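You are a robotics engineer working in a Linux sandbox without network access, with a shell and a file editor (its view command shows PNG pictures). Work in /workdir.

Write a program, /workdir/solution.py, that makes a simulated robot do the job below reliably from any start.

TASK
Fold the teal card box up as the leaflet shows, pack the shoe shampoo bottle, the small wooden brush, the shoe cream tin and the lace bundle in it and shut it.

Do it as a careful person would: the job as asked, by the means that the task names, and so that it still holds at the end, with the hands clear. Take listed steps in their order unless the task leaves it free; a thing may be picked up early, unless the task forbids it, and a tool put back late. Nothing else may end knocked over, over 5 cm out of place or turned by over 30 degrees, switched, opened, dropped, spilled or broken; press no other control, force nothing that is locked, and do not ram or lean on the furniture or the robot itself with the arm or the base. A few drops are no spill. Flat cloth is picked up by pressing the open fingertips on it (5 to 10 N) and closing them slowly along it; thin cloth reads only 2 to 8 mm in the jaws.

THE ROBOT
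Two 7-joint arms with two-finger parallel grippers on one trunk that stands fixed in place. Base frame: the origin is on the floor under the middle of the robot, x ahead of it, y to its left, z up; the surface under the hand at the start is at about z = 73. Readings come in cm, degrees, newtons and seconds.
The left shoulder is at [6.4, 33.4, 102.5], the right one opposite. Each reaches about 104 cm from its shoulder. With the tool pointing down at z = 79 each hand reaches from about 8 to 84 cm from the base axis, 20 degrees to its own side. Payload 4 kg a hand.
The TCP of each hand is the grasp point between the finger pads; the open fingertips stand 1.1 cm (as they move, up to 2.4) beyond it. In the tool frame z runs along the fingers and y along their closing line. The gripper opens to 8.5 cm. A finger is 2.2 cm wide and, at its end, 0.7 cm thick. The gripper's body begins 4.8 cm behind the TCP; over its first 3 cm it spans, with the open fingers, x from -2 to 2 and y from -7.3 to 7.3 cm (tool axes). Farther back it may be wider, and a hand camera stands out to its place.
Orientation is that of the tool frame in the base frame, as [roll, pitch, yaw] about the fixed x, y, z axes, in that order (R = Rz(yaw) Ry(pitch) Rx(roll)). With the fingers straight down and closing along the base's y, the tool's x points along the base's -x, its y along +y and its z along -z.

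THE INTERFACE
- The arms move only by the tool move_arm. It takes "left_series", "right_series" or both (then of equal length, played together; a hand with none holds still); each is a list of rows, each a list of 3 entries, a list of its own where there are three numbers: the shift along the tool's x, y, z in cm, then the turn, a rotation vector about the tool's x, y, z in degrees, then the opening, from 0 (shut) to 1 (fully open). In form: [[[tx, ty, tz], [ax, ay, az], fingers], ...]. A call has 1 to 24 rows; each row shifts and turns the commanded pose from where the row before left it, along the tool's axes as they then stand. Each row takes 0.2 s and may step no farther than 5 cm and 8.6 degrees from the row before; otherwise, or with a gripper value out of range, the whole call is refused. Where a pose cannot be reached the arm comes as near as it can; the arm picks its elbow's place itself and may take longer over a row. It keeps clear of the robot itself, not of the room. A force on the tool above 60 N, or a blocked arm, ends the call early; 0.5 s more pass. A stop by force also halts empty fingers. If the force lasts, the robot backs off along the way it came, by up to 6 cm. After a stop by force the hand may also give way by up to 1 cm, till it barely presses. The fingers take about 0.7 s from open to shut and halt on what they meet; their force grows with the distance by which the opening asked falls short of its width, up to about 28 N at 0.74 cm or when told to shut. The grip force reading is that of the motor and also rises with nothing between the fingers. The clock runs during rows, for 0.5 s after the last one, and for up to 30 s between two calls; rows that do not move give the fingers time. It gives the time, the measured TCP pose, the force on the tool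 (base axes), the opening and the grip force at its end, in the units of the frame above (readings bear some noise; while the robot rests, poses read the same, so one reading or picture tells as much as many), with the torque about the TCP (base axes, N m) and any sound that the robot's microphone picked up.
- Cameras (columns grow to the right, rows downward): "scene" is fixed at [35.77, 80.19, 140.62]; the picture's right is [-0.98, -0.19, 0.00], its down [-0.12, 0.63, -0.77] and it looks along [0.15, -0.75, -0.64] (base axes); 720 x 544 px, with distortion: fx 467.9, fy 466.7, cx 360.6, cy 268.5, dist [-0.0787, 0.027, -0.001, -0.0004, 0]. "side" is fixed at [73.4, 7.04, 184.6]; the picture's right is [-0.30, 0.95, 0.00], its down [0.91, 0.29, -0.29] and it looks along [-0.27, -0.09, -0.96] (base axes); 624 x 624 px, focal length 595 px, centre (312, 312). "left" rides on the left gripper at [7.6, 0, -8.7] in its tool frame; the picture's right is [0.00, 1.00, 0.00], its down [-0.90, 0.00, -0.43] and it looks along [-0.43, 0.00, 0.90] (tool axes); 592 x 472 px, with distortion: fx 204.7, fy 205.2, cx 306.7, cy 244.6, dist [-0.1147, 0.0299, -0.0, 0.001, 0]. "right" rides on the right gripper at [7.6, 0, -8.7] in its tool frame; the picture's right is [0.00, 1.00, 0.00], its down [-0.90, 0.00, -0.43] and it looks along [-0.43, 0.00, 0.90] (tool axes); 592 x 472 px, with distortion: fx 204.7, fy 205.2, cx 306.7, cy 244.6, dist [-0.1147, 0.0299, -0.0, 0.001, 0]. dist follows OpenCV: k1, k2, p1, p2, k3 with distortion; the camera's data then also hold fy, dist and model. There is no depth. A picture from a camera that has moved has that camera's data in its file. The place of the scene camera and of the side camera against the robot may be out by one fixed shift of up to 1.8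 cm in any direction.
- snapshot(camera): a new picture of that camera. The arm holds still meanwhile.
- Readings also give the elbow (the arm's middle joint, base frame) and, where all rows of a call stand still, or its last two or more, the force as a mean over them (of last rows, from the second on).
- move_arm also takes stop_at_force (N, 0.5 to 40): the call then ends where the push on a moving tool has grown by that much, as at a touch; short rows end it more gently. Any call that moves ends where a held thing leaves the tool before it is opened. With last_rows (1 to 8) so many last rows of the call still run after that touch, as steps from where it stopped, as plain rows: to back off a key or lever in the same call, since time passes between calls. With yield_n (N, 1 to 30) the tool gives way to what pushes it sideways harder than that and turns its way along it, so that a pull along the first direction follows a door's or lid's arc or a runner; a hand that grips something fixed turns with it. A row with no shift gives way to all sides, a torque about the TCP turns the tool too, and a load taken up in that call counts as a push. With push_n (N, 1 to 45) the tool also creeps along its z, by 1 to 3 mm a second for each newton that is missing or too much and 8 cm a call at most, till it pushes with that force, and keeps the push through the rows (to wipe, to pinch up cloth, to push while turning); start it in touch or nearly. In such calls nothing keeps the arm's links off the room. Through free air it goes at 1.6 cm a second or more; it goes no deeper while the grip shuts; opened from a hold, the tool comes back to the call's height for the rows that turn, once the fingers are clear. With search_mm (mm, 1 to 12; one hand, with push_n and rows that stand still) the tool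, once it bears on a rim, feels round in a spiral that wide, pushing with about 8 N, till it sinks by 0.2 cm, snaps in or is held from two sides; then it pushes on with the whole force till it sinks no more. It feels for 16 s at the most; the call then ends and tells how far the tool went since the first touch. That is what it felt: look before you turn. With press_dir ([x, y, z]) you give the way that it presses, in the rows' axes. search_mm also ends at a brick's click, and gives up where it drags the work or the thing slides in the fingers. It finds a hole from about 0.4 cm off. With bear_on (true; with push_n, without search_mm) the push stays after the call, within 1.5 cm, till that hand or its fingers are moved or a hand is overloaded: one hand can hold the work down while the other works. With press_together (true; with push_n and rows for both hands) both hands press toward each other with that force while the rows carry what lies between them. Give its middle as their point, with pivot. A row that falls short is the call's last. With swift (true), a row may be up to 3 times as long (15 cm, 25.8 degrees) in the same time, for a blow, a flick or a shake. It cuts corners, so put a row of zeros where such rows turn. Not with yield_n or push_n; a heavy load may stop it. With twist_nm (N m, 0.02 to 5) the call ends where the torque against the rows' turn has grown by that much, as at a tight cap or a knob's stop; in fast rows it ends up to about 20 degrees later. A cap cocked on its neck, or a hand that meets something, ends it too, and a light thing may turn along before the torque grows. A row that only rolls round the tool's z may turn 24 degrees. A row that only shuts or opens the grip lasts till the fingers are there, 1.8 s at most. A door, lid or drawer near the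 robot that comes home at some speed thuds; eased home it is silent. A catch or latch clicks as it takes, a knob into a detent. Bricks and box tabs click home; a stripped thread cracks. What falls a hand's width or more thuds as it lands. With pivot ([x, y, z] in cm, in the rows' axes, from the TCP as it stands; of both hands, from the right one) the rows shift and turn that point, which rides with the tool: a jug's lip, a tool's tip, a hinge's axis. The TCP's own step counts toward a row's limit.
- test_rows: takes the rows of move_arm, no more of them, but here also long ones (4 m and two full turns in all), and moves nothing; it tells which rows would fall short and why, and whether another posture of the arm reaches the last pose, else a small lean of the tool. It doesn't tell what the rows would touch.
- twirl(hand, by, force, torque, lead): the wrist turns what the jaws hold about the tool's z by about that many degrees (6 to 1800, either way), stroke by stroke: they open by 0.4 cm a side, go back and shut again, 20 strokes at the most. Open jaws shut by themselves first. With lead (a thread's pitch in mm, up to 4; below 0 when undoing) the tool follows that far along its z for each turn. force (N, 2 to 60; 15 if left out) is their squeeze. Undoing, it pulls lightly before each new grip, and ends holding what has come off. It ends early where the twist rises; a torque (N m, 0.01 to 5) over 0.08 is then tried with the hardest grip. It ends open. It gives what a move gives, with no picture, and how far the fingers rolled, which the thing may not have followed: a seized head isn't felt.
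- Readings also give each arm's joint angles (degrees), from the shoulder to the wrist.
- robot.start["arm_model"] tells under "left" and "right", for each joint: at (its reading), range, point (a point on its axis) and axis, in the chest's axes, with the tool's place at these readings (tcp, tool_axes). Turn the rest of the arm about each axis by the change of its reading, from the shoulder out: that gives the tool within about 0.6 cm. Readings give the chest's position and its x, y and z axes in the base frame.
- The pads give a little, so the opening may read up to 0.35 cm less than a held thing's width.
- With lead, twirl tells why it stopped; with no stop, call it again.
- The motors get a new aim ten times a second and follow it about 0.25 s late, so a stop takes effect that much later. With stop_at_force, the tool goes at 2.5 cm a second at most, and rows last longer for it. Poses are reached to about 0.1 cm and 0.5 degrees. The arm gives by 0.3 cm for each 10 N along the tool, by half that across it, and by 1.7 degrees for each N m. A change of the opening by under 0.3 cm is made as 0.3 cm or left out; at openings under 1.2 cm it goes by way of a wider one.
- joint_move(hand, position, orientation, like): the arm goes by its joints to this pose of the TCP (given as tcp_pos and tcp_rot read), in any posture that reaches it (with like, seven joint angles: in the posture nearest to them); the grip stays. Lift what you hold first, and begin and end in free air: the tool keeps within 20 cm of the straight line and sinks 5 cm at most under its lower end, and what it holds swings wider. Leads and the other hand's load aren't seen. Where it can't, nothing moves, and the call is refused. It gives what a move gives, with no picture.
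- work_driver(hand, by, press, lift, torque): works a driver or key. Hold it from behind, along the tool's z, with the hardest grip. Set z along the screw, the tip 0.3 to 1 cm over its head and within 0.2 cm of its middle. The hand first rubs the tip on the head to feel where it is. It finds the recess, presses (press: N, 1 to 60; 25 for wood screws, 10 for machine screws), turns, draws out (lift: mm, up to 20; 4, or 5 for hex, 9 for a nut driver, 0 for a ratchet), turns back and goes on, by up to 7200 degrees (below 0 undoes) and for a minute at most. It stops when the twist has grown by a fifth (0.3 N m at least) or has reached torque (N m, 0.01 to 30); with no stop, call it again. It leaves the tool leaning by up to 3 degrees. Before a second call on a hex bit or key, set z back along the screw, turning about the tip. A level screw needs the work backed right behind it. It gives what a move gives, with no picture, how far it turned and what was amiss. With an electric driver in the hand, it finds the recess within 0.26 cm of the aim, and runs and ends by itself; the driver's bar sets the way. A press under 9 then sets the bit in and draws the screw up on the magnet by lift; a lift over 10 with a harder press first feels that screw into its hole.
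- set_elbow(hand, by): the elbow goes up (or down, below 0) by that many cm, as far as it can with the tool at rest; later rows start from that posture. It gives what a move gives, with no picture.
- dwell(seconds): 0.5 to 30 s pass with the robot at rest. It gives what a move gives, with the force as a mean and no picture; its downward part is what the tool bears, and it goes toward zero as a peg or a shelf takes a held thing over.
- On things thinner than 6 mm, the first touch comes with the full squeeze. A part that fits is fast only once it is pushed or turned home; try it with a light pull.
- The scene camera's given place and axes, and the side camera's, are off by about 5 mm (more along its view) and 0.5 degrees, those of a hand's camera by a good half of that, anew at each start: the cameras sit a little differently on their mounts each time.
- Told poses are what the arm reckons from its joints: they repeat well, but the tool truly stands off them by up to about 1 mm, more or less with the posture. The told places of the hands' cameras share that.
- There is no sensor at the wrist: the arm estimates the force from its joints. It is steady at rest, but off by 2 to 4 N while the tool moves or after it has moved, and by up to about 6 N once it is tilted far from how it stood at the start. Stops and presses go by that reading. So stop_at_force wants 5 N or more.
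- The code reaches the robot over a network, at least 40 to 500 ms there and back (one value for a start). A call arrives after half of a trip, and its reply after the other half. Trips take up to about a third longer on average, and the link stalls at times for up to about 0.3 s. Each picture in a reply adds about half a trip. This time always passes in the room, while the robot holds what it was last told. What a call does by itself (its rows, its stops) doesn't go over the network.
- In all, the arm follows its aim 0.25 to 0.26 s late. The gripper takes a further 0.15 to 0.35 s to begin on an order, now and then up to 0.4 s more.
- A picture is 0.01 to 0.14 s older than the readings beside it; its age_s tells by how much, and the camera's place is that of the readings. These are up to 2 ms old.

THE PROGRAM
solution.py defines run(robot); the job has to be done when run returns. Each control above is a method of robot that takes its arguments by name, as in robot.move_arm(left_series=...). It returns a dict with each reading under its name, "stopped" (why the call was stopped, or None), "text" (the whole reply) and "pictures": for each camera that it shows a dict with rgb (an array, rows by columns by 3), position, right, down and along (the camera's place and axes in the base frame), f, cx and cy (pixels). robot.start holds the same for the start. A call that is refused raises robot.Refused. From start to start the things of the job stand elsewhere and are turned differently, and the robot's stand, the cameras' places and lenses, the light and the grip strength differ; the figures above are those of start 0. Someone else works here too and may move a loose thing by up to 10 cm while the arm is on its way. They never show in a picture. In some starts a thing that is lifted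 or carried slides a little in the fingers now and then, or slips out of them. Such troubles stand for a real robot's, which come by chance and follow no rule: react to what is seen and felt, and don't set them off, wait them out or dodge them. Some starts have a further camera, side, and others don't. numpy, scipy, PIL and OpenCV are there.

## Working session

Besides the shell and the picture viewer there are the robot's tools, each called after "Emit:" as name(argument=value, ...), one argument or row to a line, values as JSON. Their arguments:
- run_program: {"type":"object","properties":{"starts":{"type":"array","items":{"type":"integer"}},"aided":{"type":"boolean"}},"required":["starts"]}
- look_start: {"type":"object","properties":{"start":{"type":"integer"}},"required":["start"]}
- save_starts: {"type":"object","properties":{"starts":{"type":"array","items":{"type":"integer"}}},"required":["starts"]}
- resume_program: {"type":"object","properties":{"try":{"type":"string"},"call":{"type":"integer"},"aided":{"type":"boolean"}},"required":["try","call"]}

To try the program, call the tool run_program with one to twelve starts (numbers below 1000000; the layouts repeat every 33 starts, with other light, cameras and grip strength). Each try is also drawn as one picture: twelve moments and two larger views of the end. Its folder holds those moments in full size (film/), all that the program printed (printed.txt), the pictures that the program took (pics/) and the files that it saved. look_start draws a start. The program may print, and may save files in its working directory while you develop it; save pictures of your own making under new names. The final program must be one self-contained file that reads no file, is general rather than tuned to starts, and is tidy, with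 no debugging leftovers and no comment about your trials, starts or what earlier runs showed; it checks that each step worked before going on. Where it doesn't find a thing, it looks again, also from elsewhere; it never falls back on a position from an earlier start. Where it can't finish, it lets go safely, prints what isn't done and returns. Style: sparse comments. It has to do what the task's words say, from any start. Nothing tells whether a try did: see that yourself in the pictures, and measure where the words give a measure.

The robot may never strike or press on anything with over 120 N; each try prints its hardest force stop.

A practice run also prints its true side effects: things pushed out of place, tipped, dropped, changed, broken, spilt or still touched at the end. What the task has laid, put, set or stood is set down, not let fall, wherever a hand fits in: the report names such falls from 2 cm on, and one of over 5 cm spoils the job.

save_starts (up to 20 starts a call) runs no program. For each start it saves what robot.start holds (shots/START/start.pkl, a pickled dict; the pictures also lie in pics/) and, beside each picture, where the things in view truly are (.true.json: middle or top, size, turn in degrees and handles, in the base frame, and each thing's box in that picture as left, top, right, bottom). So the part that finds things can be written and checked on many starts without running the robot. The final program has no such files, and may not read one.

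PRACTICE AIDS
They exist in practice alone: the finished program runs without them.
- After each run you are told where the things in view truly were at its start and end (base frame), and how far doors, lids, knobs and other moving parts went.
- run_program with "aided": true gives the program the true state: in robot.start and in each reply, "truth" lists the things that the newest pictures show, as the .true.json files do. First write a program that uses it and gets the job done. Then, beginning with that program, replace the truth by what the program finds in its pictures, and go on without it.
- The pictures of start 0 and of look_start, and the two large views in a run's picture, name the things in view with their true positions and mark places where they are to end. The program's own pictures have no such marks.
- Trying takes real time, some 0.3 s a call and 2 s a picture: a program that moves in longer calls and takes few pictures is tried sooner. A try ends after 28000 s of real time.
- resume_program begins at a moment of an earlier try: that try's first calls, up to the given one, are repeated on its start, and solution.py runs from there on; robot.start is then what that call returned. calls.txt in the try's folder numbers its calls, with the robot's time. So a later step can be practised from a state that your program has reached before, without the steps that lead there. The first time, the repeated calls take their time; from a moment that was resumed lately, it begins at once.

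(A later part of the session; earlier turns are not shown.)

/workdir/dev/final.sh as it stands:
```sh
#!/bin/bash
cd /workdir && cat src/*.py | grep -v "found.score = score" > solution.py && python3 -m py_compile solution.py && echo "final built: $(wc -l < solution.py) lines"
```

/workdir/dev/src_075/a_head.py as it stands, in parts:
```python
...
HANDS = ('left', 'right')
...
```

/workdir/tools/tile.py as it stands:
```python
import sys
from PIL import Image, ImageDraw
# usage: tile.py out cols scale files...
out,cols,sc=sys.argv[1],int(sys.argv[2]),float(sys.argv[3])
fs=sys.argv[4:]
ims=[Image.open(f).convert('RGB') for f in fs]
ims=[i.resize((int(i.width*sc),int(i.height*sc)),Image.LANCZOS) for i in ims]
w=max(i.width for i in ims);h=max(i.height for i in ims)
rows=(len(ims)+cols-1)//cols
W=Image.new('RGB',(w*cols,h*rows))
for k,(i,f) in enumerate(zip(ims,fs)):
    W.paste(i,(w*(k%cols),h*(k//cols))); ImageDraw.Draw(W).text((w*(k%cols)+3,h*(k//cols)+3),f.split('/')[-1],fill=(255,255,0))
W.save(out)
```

```bash
cd /workdir && cat src/e_job.py src/a_head.py src/z_run.py
```

```text
SLACK = 2.0


class Bench:
    """What is known of the table, the tray and the box, and the moves that all steps share."""

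    def __init__(self, robot):
        self.robot = robot
        self.arms = Arms(robot)
        self.corrections = {hand: np.zeros(6) for hand in HANDS}
        self.box = self.edge = self.tray = None
        self.latched = False
        self.holding = None
        self.bent = set()
        self.goods = {}
        self.handled = set()

    def view(self, camera):
        return View(camera, self.arms.picture(camera), self.corrections.get(camera, np.zeros(6)))

    def rest(self, hand):
        return Pose((min(self.edge + 8, 46), 52 if hand == 'left' else -20, TABLE + 22), 0)

    def survey(self):
        """Finds the blank, the table's edge and the tray, and measures how the hands' cameras sit."""
        arms = self.arms
        views = [View(hand, self.robot.start['pictures'][hand]) for hand in HANDS]
        for x, y in ((50, 25), (42, 10), (58, 35), (None, None)):
            self.box, self.edge = find_blank(views), find_edge(views)
            if self.box and self.edge:
                break
            if x is None:
                raise Trouble('the blank or the edge of the table is nowhere to be seen')
            arms.travel({'left': overlook((x, y), -90, 28), 'right': overlook((x, y - 45), 90, 28)}, 24)
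            views = [self.view(hand) for hand in HANDS]
        measured = False
        for x, y in ((26, -28), (34, -34), (16, -30), (26, -18)):
            middle = self.box.point(0, 8, 0)
            views = []
            for left, right in ((-90, ((self.edge + x, y), 0, 28)), (90, ((self.edge + 10, middle[1] - 22), 90, 16))):
                arms.travel({'left': overlook(middle + (0, 8, 0), left, 19),
                             'right': overlook(*right)}, 16, settle=2)
                views += [self.view(hand) for hand in HANDS]
            self.tray = find_tray(views[1::2]) or find_tray(views[1:2]) or self.tray
            self.edge = find_edge(views) or self.edge
            first, last = find_blank(views[:1], self.box), find_blank(views[2:3], self.box)
            self.box = last or first or self.box
            if first and last and np.linalg.norm(first.origin - last.origin) < 3 and abs(wrap(first.yaw - last.yaw)) < 3:
                corrections = dict(self.corrections)
                box = fit_box(views, last, corrections=corrections)
                if box.share > 0.6:
                    self.box, self.corrections, measured = box, corrections, True
            if measured and self.tray:
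                return
        raise Trouble('the tray is nowhere to be seen' if measured else 'the blank cannot be measured')

    def look(self, *hands, unsure=None, ranges=None, earlier=()):
        """Updates the box from the hands' cameras. Gives how far it had moved."""
        fixed = ('front', 'top', 'inner') if self.latched else ()
        loose = {name: 3.0 for name, angle in self.box.folds.items() if angle and name not in fixed}
        loose.update({name: 15.0 for name in [*(unsure or ()), *(ranges or ())]})
        found = locate([*earlier, *map(self.view, hands)], self.box, loose, ranges)
        if not found:
            raise Trouble('lost sight of the box')
        moved = np.linalg.norm(found.origin - self.box.origin) + abs(wrap(found.yaw - self.box.yaw)) / 4
        self.box = found
        return moved

    def work_x(self):
        """The near panels either hang well over the table's edge or lie well inside it, within the left hand's reach."""
        return min(self.edge + 11, max(self.edge + 10, 54.4)) if self.edge > 37.5 else max(self.edge + 18.8, 48.8)

    def lid_left(self):
        return cos(self.box.yaw) > 0

    def work_place(self):
        """Where the box is worked on: square to the table's edge, clear of the tray and in reach of both hands."""
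        x = self.work_x()
        if self.latched:
            return Frame(x, max(self.tray_side(x - 14, x + 14) + 14, 4), 0)
        if self.lid_left():
            return Frame(x, max(self.tray_side(x - 17, x + 17) + 26.5, 16), 0)
        return Frame(x, max(self.tray_side(x - 11, x + 11) + 41.5, self.tray_side(x - 17, x + 17) + 35, 18), 180)

    def in_place(self, slack=0.0):
        goal = self.work_place()
        dx, dy, _ = self.box.origin - goal.origin
        return (-1.1 - 0.6 * slack < dx < 1.1 + 0.8 * slack and -1.5 - slack < dy < 3 + 2 * slack
                and abs(wrap(self.box.yaw - goal.yaw)) < 3.5 + 3 * slack)

    def approach(self, goals, cameras, height=10.0, anywhere=False):
        """Brings the hands over their places on the box, following it if it has been moved meanwhile."""
        for _ in range(4):
            self.arms.travel(goals(), height)
            if self.look(*cameras) < 1.5:
                return
            if not anywhere and not self.in_place(SLACK):
                raise Trouble('the box has been moved')
        raise Trouble('the box does not stay in place')

    def withdraw(self):
        """Opens the fingers where they are and lifts both hands clear."""
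        arms = self.arms
        arms.loaded = False
        self.holding = None
        for hand in sorted(HANDS, key=lambda hand: -arms.width(hand)):
            pose = arms.actual(hand)
            if pose.tip[2] > TABLE + (15 if pose.width > 8.2 else 28):
                continue
            if pose.width > 0.15:
                pose = pose.but(width=min(max(pose.width + 1, 6), FULL)).raised(0.3)
            back = pose.but(tip=pose.tip + UP - pose.axes()[:, 2] * 6)
            for path, settle in (([pose], 3), ([pose.raised(1), back], 0), ([back.above(16)], 0)):
                with suppress(Trouble):
                    arms.go(hand, *path, speed=12, settle=settle)

    def clearance(self):
        """A height at which a hand passes over all of the box."""
        return max(self.box.points('border')[:, 2].max() - TABLE + 4, 12)

    def inspect(self, ranges=None):
        """Looks the box over from four places round the panel in doubt, and from higher up if need be."""
        arms = self.arms
        height = self.clearance() + 4
        arms.travel({'right': self.rest('right')}, height, settle=0)
        middle = self.box.point(0, PANELS[next(iter(ranges or ['floor']))].hinge[1], 0)
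        for rise in (3, 12):
            views = []
            for heading, x, y in ((90, 7, 0), (90, -6, 0), (0, 0, -9), (0, 0, 9)):
                arms.travel({'left': overlook(middle + (x, y, 0), heading, height + rise)}, height)
                views.append(self.view('left'))
            try:
                return self.look(ranges=ranges, earlier=views)
            except Trouble:
                continue
        raise Trouble('lost sight of the box')

    def attempt(self, what, action, done, ranges=None, tries=4):
        """Runs a step until it is seen to have worked."""
        for count in range(tries):
            if done():
                return
            try:
                for hand in HANDS:
                    self.arms.swing_elbow(hand, -40, 8)
                action(count)
            except Trouble as trouble:
                print(f'{what}: {trouble}')
                self.withdraw()
                self.inspect(ranges)
        if not done():
            raise Trouble(f'could not {what}')

    def hold(self, hand, pose, force, brace=None):
        """Presses shut fingers on the card with this force, braced against a push from the direction given."""
        arms = self.arms
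        arms.go(hand, pose.raised(1.6), settle=1)
        free, shift = arms.force(hand), UP * (0.4 - 0.04 * force)
        for _ in range(4):
            arms.go(hand, pose.but(tip=pose.tip + shift), speed=4, settle=1)
            *sideways, push = arms.force(hand) - free
            miss = np.zeros(2)
            if brace is not None and push > 8:
                miss = np.array(sideways) * min(force / push, 2) + 6 * way(brace)[:2]
            if push > force - 4 and np.linalg.norm(miss) < 5:
                return
            shift += (*0.07 * miss, (push - force) * np.clip((0.4 - shift[2]) / max(push, 1), 0.035, 0.07))
            # An arm that lags much farther behind its aim counts as blocked.
            shift *= min(1, 3 / np.linalg.norm(shift))
        if push < 0.65 * force:
            raise Trouble('the fingers find nothing to press on')

    def tray_side(self, low, high):
        """The largest y that the tray takes up between these two x."""
        rim = [self.tray.point(13.75 * a, 6.25 * b, 0) for t in np.linspace(-1, 1, 21)
               for a, b in ((t, 1), (t, -1), (1, t), (-1, t))]
        return max(y - 2 * max(low - x, x - high, 0) for x, y, _ in rim)

    def slide(self, name, route):
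        """Pinches a standing wall and leads the box along a route of (x, y, yaw, tilt)."""
        arms = self.arms
        depth = -0.34 if name == 'front' else 0.1

        def grip(box, z, width, tilt=0.0):
            crease = box.crease(name)
            r = 0.15 + (depth - 0.15) * cos(tilt) + z * sin(tilt)
            return crease.pose((r, 0, z * cos(tilt) + (0.2 - depth) * sin(tilt)), facing, (tilt, 0), width)

        end = self.box.moved(*route[-1][:3])
        facing = min((90, -90), key=lambda d: max(
            abs(wrap(box.crease(name).yaw + d - bearing('left', box.crease(name).origin))) for box in (self.box, end)))
        self.approach(lambda: {'left': grip(self.box, 10, 4.5)}, ['left'], self.clearance(), anywhere=True)
        arms.go('left', grip(self.box, 3, 4.5))
        arms.go('left', grip(self.box, 3, 0), settle=4)
        if not 0.15 < arms.width('left') < 1.6:
            raise Trouble('the wall is not between the fingers')
        last, path = np.array([*self.box.origin[:2], self.box.yaw, 0.0]), []
        for place in np.array(route, float):
            place[2] = last[2] + wrap(place[2] - last[2])
            count = math.ceil(max(np.linalg.norm(place[:2] - last[:2]) / 1.6, abs(place[2:] - last[2:]).max() / 4, 1))
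            for x, y, yaw, tilt in np.linspace(last, place, count + 1)[1:]:
                path.append(grip(self.box.moved(x, y, yaw), 3, 0, tilt))
            last = place
        arms.loaded = True
        try:
            arms.go('left', *path, settle=1)
        finally:
            arms.loaded = False
            here = arms.actual('left')
            yaw = here.heading - facing - PANELS[name].outward
            origin = here.tip - Box(0, 0, yaw).crease(name).point(depth, 0, 0)
            self.box = self.box.moved(*origin[:2], wrap(yaw))
        arms.go('left', grip(end, 3, 4.5), settle=3)
        arms.go('left', grip(end, 13, 4.5), settle=1)
        self.look('left')


"""Folds the teal card box, packs the four goods in it and shuts it."""
import math
import re
from contextlib import suppress
from functools import partial

import cv2
import numpy as np
from scipy.spatial.transform import Rotation

HANDS = ('left', 'right')
OTHER = {'left': 'right', 'right': 'left'}
SHOULDER = {'left': np.array([6.4, 33.4, 102.5]), 'right': np.array([6.4, -33.4, 102.5])}
FOLDED, STRETCHED = 25.4, 70.8
FULL = 8.5
TABLE = 73.0
UP = np.array([0.0, 0.0, 1.0])


class Trouble(Exception):
    pass


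def sin(deg):
    return math.sin(math.radians(deg))


def cos(deg):
    return math.cos(math.radians(deg))


def wrap(deg):
    return (deg + 180.0) % 360.0 - 180.0


def turn(vector):
    return Rotation.from_rotvec(np.asarray(vector, float), degrees=True).as_matrix()


def rotvec(matrix):
    return Rotation.from_matrix(matrix).as_rotvec(degrees=True)


def way(deg):
    return np.array([cos(deg), sin(deg), 0.0])


class Frame:
    """Level axes on the table."""

    def __init__(self, x, y, yaw):
        self.origin = np.array([x, y, TABLE], float)
        self.yaw = float(yaw)
        self.axes = turn([0, 0, yaw])

    def point(self, *p):
        return self.origin + self.axes @ np.array(p, float)

    def local(self, p):
        return (np.asarray(p, float) - self.origin) @ self.axes

    def pose(self, tip, heading, lean=(0.0, 0.0), width=0.0):
        return Pose(self.point(*tip), heading + self.yaw, self.axes[:2, :2] @ np.array(lean, float), width)

    def at(self, x, y, yaw):
        return Frame(*self.point(x, y, 0)[:2], self.yaw + yaw)


def run(robot):
    job = Packer(robot)
    left = {'find the blank and the tray': job.survey, 'fold the box up': job.fold,
            'pack the goods': job.fill, 'shut the lid': job.close}
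    try:
        for name, stage in list(left.items()):
            stage()
            del left[name]
    except (Trouble, robot.Refused) as trouble:
        print(f'Stopped: {trouble}. Not done: {", ".join(left)}.')
    finally:
        job.leave()
```

```bash
cd /workdir && cat src/g_pack.py
```

```text
class Packer(Folder):
    """Packing the goods and shutting the lid."""

    def within(self, point):
        return (abs(self.box.local(point)[:2]) < (10, 9)).all()

    def on_tray(self, point):
        return (abs(self.tray.local(point)[:2]) < (13.75, 6.25)).all()

    def base(self, point):
        """The height of the surface under a point."""
        if self.on_tray(point):
            return 0.4
        return CARD if self.within(point) else 0.0

    def spot(self, goods, near, radius, empty=()):
        """Notes where the right hand's camera sees these goods. One that has been handled may have tumbled."""
        view = self.view('right')
        for good in goods:
            others = [*empty, *(place for name, place in self.goods.items() if place and name != good.name)]
            expected = self.on_tray(near) and good.name not in self.handled
            place = find_good(view, good, others, near, radius, self.base(near), self.edge, expected)
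            if not place and good.name in self.handled:
                place = find_lump(view, self.box, self.tray, others, near, radius, self.edge)
            self.goods[good.name] = place

    def seek(self, good, empty):
        """Looks for a good on the tray, in the box and on the table round them, but not at places known to be empty."""
        tray, box = self.tray.origin, self.box.origin
        places = [(tray, self.tray.yaw + 90), (box, 90)]
        places += [(middle + (x, 0, 0), 0) for middle in ((tray + box) / 2, tray, box) for x in (0, -14, 14)]
        self.goods = {other.name: self.goods[other.name] for other in GOODS if self.packed(other)}
        for point, heading in places:
            self.arms.travel({'right': overlook(point, self.outward(point, heading), 21)}, 14)
            missing = [other for other in GOODS if other is not good and not self.goods.get(other.name)]
            self.spot([*missing, good], point, 24, empty)
            if self.goods[good.name]:
                return
        raise Trouble(f'the {good.name} is nowhere to be seen')

    def outward(self, point, heading):
        """This heading or its opposite, whichever points away from the right shoulder or, in doubt, needs less turning."""
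        away = bearing('right', point)
        away += 0.1 * wrap(self.arms.aim['right'].heading - away)
        return away + wrap(2 * (heading - away)) / 2

    def packed(self, good):
        place = self.goods.get(good.name)
        return bool(place) and all((abs(self.box.local(place.point(end * (place.length / 2 - 0.8), 0, 0))[:2]) < (9.3, 8.2)).all()
                                   for end in (1, -1))

    def make_room(self):
        """Draws the box away from the tray, and so from whatever lies or leans against its front wall."""
        self.arms.travel({'right': self.rest('right')}, self.clearance(), settle=0)
        self.slide(('side', -1), [(*self.work_place().point(0, 8, 0)[:2], 0, 0)])
        self.goods = {}
        self.count_packed(GOODS)

    def pick(self, good):
        """Grips a good across its width, and never the box's wall with it. Gives the hand's pose."""
        arms = self.arms

        def grip(z):
            place = self.goods[good.name]
            heading = bearing('right', place.origin) if place.round else self.outward(place.origin, place.yaw)
            tip = place.point(0, 0, self.base(place.origin) + 0.7 + z)
            pose = Pose(tip, heading, width=min(place.width + 1.5, FULL)).reachable('right')
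            across = way(heading + 90)
            if self.within(tip + across * pose.width / 2) != self.within(tip - across * pose.width / 2):
                pose = pose.above(6.6)
            return pose.raised(0.9 * sin(abs(pose.lean @ across[:2])))

        empty = []
        for _ in range(5):
            if not self.goods.get(good.name):
                self.seek(good, empty)
            before, hover = self.goods[good.name], grip(10)
            arms.travel({'right': hover.but(tip=hover.tip - way(hover.heading) * 3)}, 11)
            self.spot([good], before.origin, 13)
            if not self.goods[good.name]:
                empty.append(before)
            elif np.linalg.norm(self.goods[good.name].origin - before.origin) < 2:
                if abs(wrap(grip(10).heading - hover.heading)) < 20:
                    break
        else:
            raise Trouble(f'the {good.name} does not stay in place')
        self.handled.add(good.name)
        tumbled = self.goods[good.name].tumbled
        arms.go('right', grip(6), grip(6 if tumbled else 2.4), settle=1)
        with suppress(Trouble):
            arms.go('right', grip(0), stop_at_force=14)
        arms.go('right', arms.aim['right'].but(width=(good.height if tumbled else good.width) - 0.8), settle=4)
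        if not self.grips() or arms.width('right') > good.width + (1.3 if tumbled else 0.5):
            raise Trouble(f'the {good.name} is not between the fingers')
        self.goods[good.name] = None
        return arms.aim['right']

    def grips(self):
        return self.arms.width('right') > self.arms.aim['right'].width + 0.25

    def set_down(self, pose):
        """Lowers the good in the fingers until it touches, at about this pose, and lets go."""
        arms = self.arms
        arms.go('right', pose.raised(1.4), speed=10, settle=1)
        with suppress(Trouble):
            arms.go('right', pose.raised(-0.3), stop_at_force=8)
        arms.loaded = False
        down = arms.actual('right').but(width=arms.width('right') + 1)
        arms.go('right', down.raised(0.1), settle=3)
        arms.go('right', down.but(tip=down.tip - down.axes()[:, 2] * 8))

    def pack(self, good, count):
        arms = self.arms

        def over(z):
            x, y = good.place
            z += CARD + 0.7 * cos(good.lean) + good.width / 2 * sin(abs(good.lean))
            return self.box.pose((x + 0.7 * sin(good.lean), y, z), 90, (good.lean, home.lean @ way(home.heading)[:2]), home.width)

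        if count == 2:
            self.make_room()
        arms.travel({'left': self.watch()}, 27, settle=0)
        home = self.pick(good)
        arms.loaded = True
        try:
            arms.go('right', home.raised(2), speed=10)
            arms.go('right', home.above(9), over(7.8), settle=1)
            if not self.grips():
                raise Trouble(f'the {good.name} slipped out of the fingers')
            if self.look('left') > 0.3:
                self.approach(lambda: {'right': over(7.8)}, ['left'], 9, anywhere=True)
            self.set_down(over(0))
        except Trouble:
            if arms.loaded and self.grips():
                arms.go('right', arms.aim['right'].above(10), home.above(10))
                self.set_down(home)
            raise
        self.count_packed([good])

    def count_packed(self, goods):
        self.arms.travel({'right': overlook(self.box.point(0, -1, 0), self.box.yaw + 90, 15)}, 9)
        self.spot(goods, self.box.origin, 14)

    def front_finger(self, r, z, lean):
        return self.box.crease('front').pose((r + 1.1 * cos(lean), 0, z - 1.1 * sin(lean)), 0, (lean, 0))

    def crease_lid(self):
        """With one finger, pushes the back wall upright and bends the lid over the box."""
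        arms, crease = self.arms, self.box.crease('back')

        def at(r, z):
            return crease.pose((r + 1.1, 0, z), 0)

        def lid(angle, along):
            return at(0.15 * cos(angle) - along * sin(angle), 5.96 + along * cos(angle) + 0.15 * sin(angle))

        arms.go('left', at(23.5, 24), at(23.5, 7))
        arms.go('left', *[at(23.1 * cos(back) + 0.15, 23.1 * sin(back) - 2.5) for back in range(25, 91, 5)],
                *[lid(angle, 14.6 - angle / 15) for angle in range(5, 61, 5)], speed=8)
        arms.wait(3)
        arms.go('left', *[lid(angle, 11) for angle in range(50, -1, -10)], at(12, 19), speed=8)
        self.box.folds.update({'back': 45.0, 'lid': 30.0})

    def shut(self, _):
        """The open left hand brings the lid down while a right finger steers the flap behind the front wall."""
        arms, finger = self.arms, self.front_finger

        def jaws(r, z, lean):
            return self.box.crease('back').pose((r - 4 * cos(lean), 0, z + 4 * sin(lean)), -90, (lean, 0), 8)

        arms.travel({'left': self.watch().above(self.clearance() + 2)}, self.clearance() + 2, settle=0)
        self.approach(lambda: {'right': finger(2, 13, 45)}, HANDS, 13)
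        arms.go('right', finger(2, 5, 45), finger(0.2, 5, 45))
        arms.go('left', self.box.crease('back').pose((21, 0, self.clearance() + 6), 0))
        if self.box.folds['lid'] < 20:
            self.crease_lid()
        else:
            arms.go('left', self.box.crease('back').pose((19, 0, 19), 0))
        arms.go('left', jaws(14, 12, 40), jaws(13, 5.5, 60))
        arms.go('left', jaws(4, 5.5, 60), jaws(1.5, 4.5, 60), jaws(0.15, 3.5, 55), jaws(0.15, 3.5, 43), speed=5, settle=1)
        self.box.folds.update({'back': 88.0, 'lid': 62.0})
        arms.go('right', finger(5, 5, 45), finger(6, 9, 8))
        arms.go('right', finger(2.3, 9.2, 8), finger(1.2, 8.3, 8), finger(0, 7.2, 8), finger(-1.3, 6.9, 8), speed=3, settle=1)
        for lean in (37, 31):
            arms.go('left', jaws(0.15, 3.5, lean), speed=3, settle=1)
        arms.go('right', finger(3, 7.5, 8), speed=4)
        arms.go('left', jaws(0.15, 3.5, 24), speed=3, settle=1)
        arms.go('left', jaws(2, 9, 24), jaws(6, 16, 24))
        arms.go('right', finger(3, 12, 0), finger(-4, 12, 0))
        arms.go('right', finger(-4, 5.9, 0), speed=5, settle=1)
        arms.wait(4)
        arms.go('right', finger(-4, 7, 0), speed=2)
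        self.box.folds.update({'back': 88.0, 'lid': 91.0, 'flap': 88.0})
        self.check_lid()

    def check_lid(self):
        """Looks at the lid from both sides, once it has had time to spring back."""
        self.arms.travel({'left': overlook(self.box.point(-14, 0, 0), -90, 22),
                          'right': overlook(self.box.point(14, -1, 0), 90, 22)}, 22)
        self.arms.wait(3)
        self.look(*HANDS, ranges={'lid': (30, 96), 'back': (36, 90)})

    def is_shut(self):
        return self.box.folds['back'] > 80 and self.box.folds['back'] + self.box.folds['lid'] > 174

    def fill(self):
        for _ in range(3):
            for good in GOODS:
                self.attempt(f'pack the {good.name}', partial(self.pack, good), partial(self.packed, good), tries=5)
            self.count_packed(GOODS)
            if all(map(self.packed, GOODS)):
                return
        raise Trouble('could not keep all goods in the box')

    def close(self):
        self.step('shut the lid', self.shut, self.is_shut, {'back': (12, 90), 'lid': (0, 96), 'flap': (20, 100)})

    def leave(self):
        self.withdraw()
        with suppress(Trouble):
            self.arms.travel({hand: self.rest(hand).above(30) for hand in HANDS}, 30)
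```

```bash
cd /workdir && ls runs/076_start251 runs/076_start251/pics | head -80; sed -n 215,245p runs/076_start251/calls.txt; cat runs/076_start251/printed.txt
```

```text
runs/076_start251:
calls.txt
film
film.png
pics
printed.txt
solution.py

runs/076_start251/pics:
000_left.json
000_left.png
000_right.json
000_right.png
000_scene.json
000_scene.png
000_side.json
000_side.png
004_left.json
004_left.png
005_right.json
005_right.png
009_left.json
009_left.png
010_right.json
010_right.png
017_left.json
017_left.png
018_right.json
018_right.png
024_left.json
024_left.png
025_right.json
025_right.png
027_left.json
027_left.png
028_right.json
028_right.png
035_left.json
035_left.png
036_right.json
036_right.png
038_left.json
038_left.png
039_right.json
039_right.png
045_left.json
045_left.png
046_right.json
046_right.png
049_left.json
049_left.png
056_left.json
056_left.png
068_left.json
068_left.png
083_left.json
083_left.png
087_left.json
087_left.png
093_left.json
093_left.png
103_left.json
103_left.png
119_left.json
119_left.png
123_left.json
123_left.png
127_left.json
127_left.png
138_left.json
138_left.png
141_left.json
141_left.png
151_left.json
151_left.png
153_left.json
153_left.png
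158_left.json
158_left.png
169_left.json
215 433.1 s move_arm
216 434.2 s move_arm
217 436.3 s move_arm
218 438.3 s move_arm
219 439.4 s move_arm
220 442.6 s move_arm
221 443.9 s move_arm
222 445.7 s move_arm
223 445.9 s snapshot
224 447.4 s move_arm
225 448.6 s move_arm
226 452.2 s move_arm
227 454.3 s move_arm
228 455.7 s move_arm
229 457.2 s move_arm
230 458.9 s move_arm
231 460.2 s move_arm
232 461.7 s move_arm
233 463.3 s move_arm
234 464.8 s move_arm
235 469.0 s move_arm
236 471.4 s move_arm
237 471.6 s snapshot
238 473.7 s move_arm
239 474.0 s snapshot
240 477.8 s move_arm
241 478.1 s snapshot
242 480.6 s move_arm
243 481.0 s snapshot
244 485.1 s joint_move
245 486.9 s move_arm
fold a lid wing up: stopped in row 3 (right hand): the force on the tool passed its limit at 311 N (the readings are from after the stop); the commanded pose is now the measured one
pack the small wooden brush: lost sight of the box
pack the small wooden brush: lost sight of the box
pack the small wooden brush: lost sight of the box
pack the small wooden brush: lost sight of the box
pack the small wooden brush: lost sight of the box
Stopped: could not pack the small wooden brush. Not done: pack the goods, shut the lid.
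```

```bash
cd /workdir && ls runs/077_start251 runs/077_start251/pics; cat runs/077_start251/printed.txt; python3 tools/tile.py view/t.png 2 1.3 runs/077_start251/pics/*_scene.png runs/077_start251/pics/*_left.png runs/077_start251/pics/*_right.png
```

```text
runs/077_start251:
calls.txt
film
film.png
pics
printed.txt
solution.py

runs/077_start251/pics:
269_scene.json
269_scene.png
270_left.json
270_left.png
271_right.json
271_right.png
454.3 None []
  left [45.11, 29.21, 78.6] [179.7, 0.0, 89.0] F [1.2, 1.0, -1.1] T [-0.35, 0.0, -0.08] w 0.27 [31.6, 39.0, 37.8, 117.4, -40.4, 36.7, -55.4] [29.2, 19.51, 134.9]
  right [54.78, 25.49, 75.77] [-177.5, 40.1, -89.1] F [5.9, 1.0, 26.0] T [0.21, -0.24, -0.16] w 0.0 [31.3, 66.2, -16.3, 67.0, -37.7, 26.6, -93.7] [39.09, -13.5, 119.6]
   box ([54.4, 3.8, 73.2], -1.0, 0); lid 0.0; left lid wing 88.9; back wall -0.0; right lid wing 0.2; lid flap 0.0; left back ear 83.3; right back ear 84.3; left side 88.8; right side 88.8; inner wall 99.5
   box ([54.4, 3.8, 73.2], -1.0, 0); lid 0.0; left lid wing 88.9; back wall -0.0; right lid wing 0.2; lid flap 0.0; left back ear 83.3; right back ear 84.3; left side 88.8; right side 88.8; inner wall 99.5
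456.7 None []
  left [45.11, 29.21, 78.6] [179.7, 0.0, 89.0] F [1.1, 0.2, 0.2] T [0.36, -0.06, 0.09] w 0.27 [31.6, 39.0, 37.8, 117.5, -40.4, 36.6, -55.4] [29.2, 19.51, 134.9]
  right [54.78, 25.49, 75.77] [-177.5, 40.1, -89.1] F [6.3, 1.7, 25.4] T [0.22, -0.25, -0.18] w 0.0 [31.3, 66.2, -16.3, 67.0, -37.7, 26.6, -93.7] [39.09, -13.5, 119.6]
   box ([54.4, 3.8, 73.2], -1.0, 0); lid 0.0; left lid wing 88.9; back wall -0.0; right lid wing 0.2; lid flap 0.0; left back ear 83.3; right back ear 84.3; left side 88.8; right side 88.8; inner wall 99.5
458.0 None []
  left [45.11, 29.21, 78.6] [179.7, 0.0, 89.0] F [1.2, 0.2, 0.3] T [0.4, -0.07, 0.08] w 0.27 [31.6, 39.0, 37.8, 117.5, -40.4, 36.6, -55.4] [29.2, 19.51, 134.9]
  right [54.77, 25.49, 75.77] [-177.5, 40.1, -89.1] F [6.4, 1.7, 25.3] T [0.22, -0.27, -0.16] w 0.0 [31.3, 66.2, -16.3, 67.0, -37.7, 26.6, -93.7] [39.09, -13.5, 119.6]
   box ([54.4, 3.8, 73.2], -1.0, 0); lid 0.0; left lid wing 88.9; back wall -0.0; right lid wing 0.2; lid flap 0.0; left back ear 83.3; right back ear 84.3; left side 88.8; right side 88.8; inner wall 99.6
```

View /workdir/view/t.png

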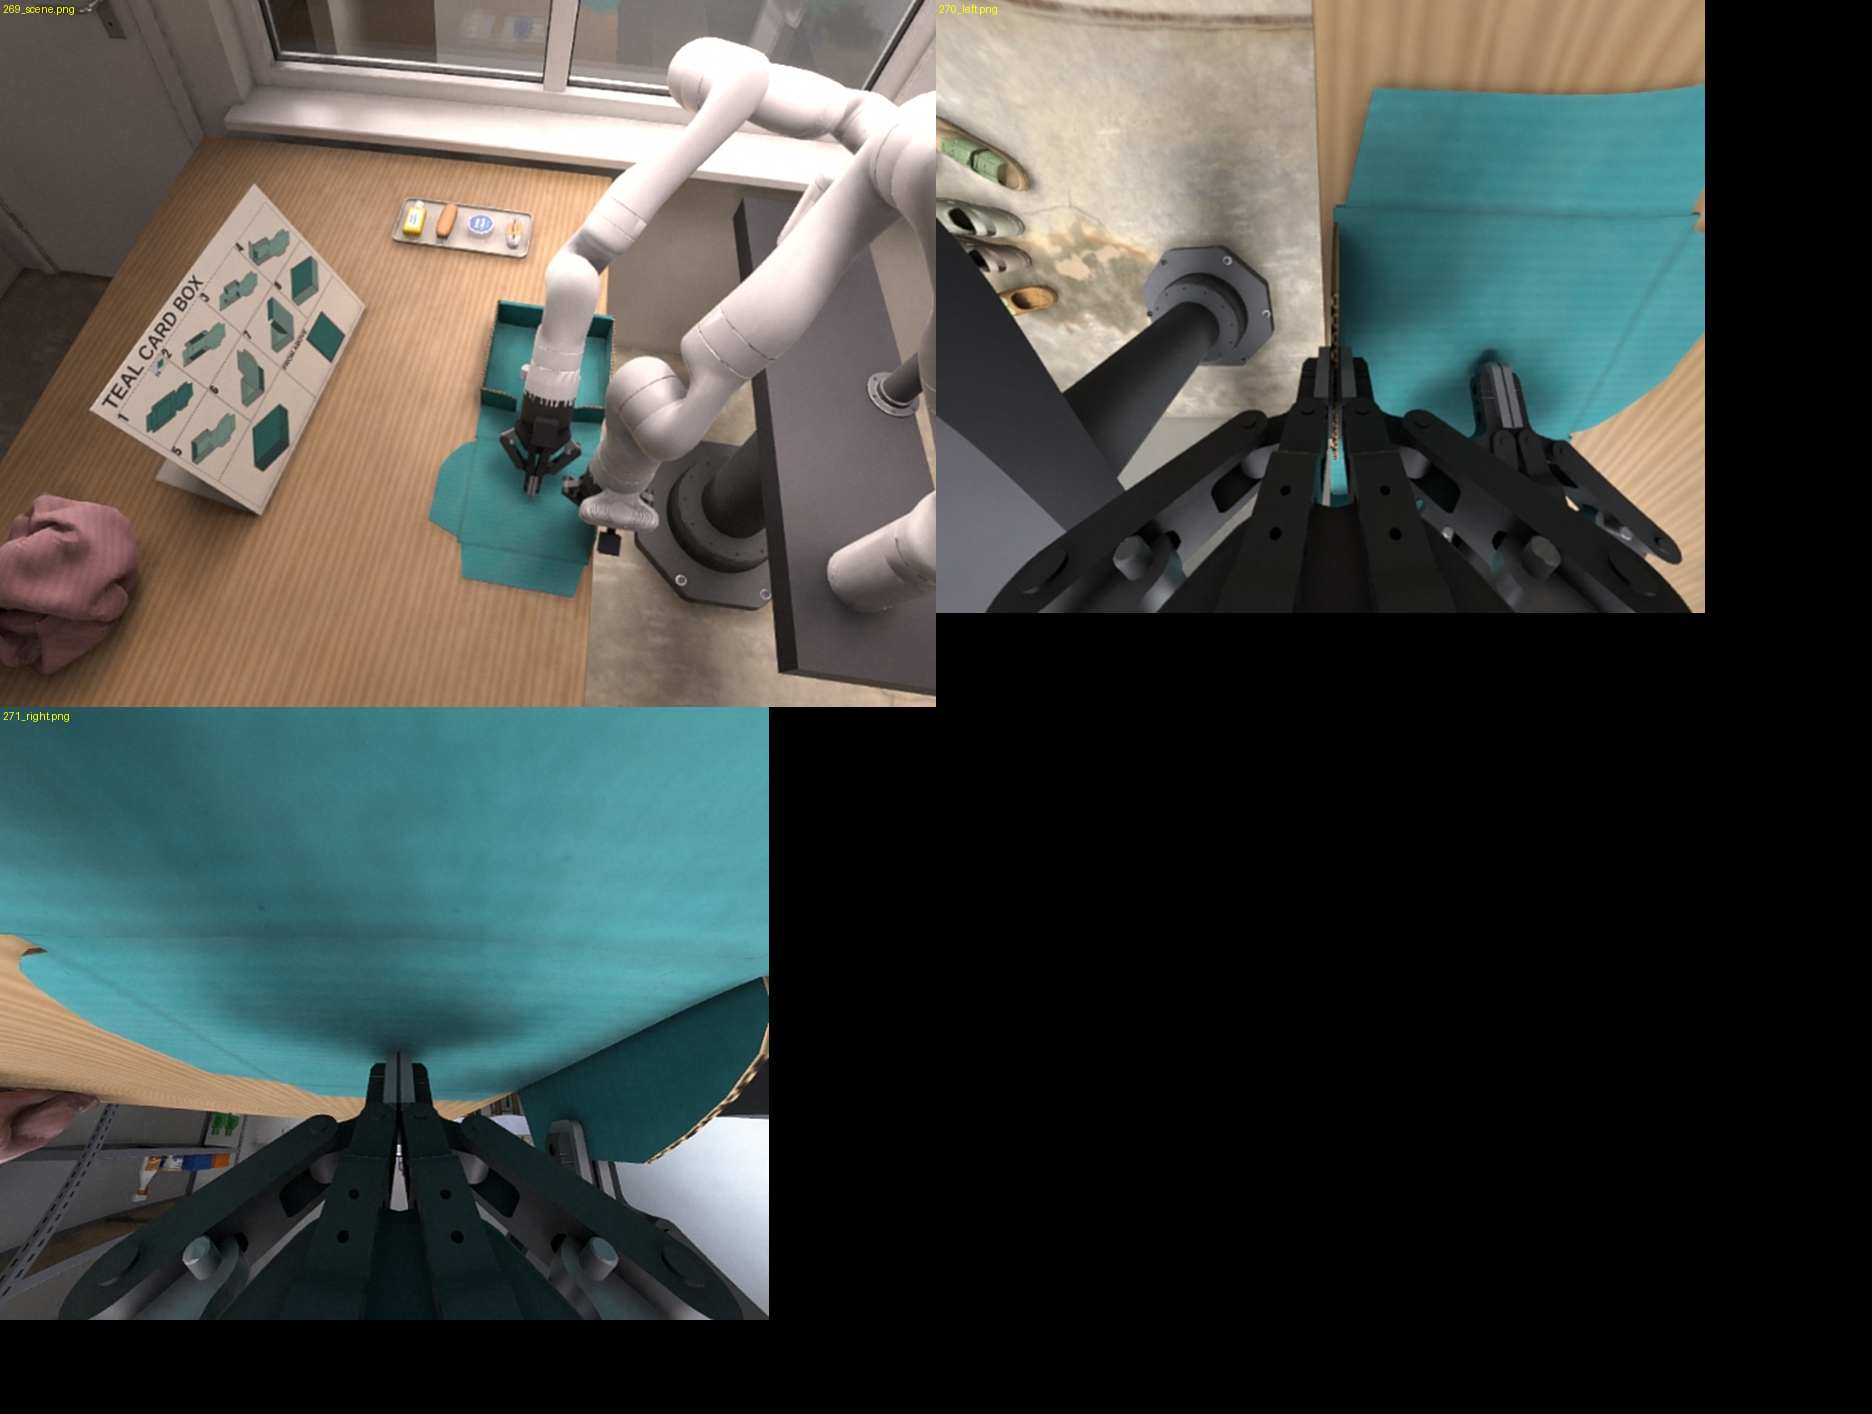

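```bash
cd /workdir && cat > dev/p2.py <<'EOF'


def show(r):
    print(r.get('t'), r.get('stopped'), [l for l in r.get('text', '').splitlines() if 'heard' in l])
    for h in HANDS: print(' ', h, r[h + '_tcp_pos'], r[h + '_tcp_rot'], 'F', r[h + '_wrist_force'], 'T', r[h + '_torque'], 'w', r[h + '_width'], r[h + '_joint angles'], r[h + '_elbow'])
def parts(r):
    T = r.get('truth') or []
    if isinstance(T, dict): T = T.get('things', [])
    print('  ', '; '.join('%s %s' % (t['name'][14:] or 'box', t.get('now', (t['centre'], t.get('yaw'), t.get('tilt')))) for t in T if t['name'].startswith('teal') and 'inside' not in t['name']))
def run(robot):
    print(robot.start.get('text', '')[:600])
    show(robot.start); parts(robot.start)
    for c in ('scene', 'left', 'right'): r = robot.snapshot(camera=c)
    parts(r)
EOF
cat src/a_head.py dev/p2.py > solution.py
```

```text
(no output)
```

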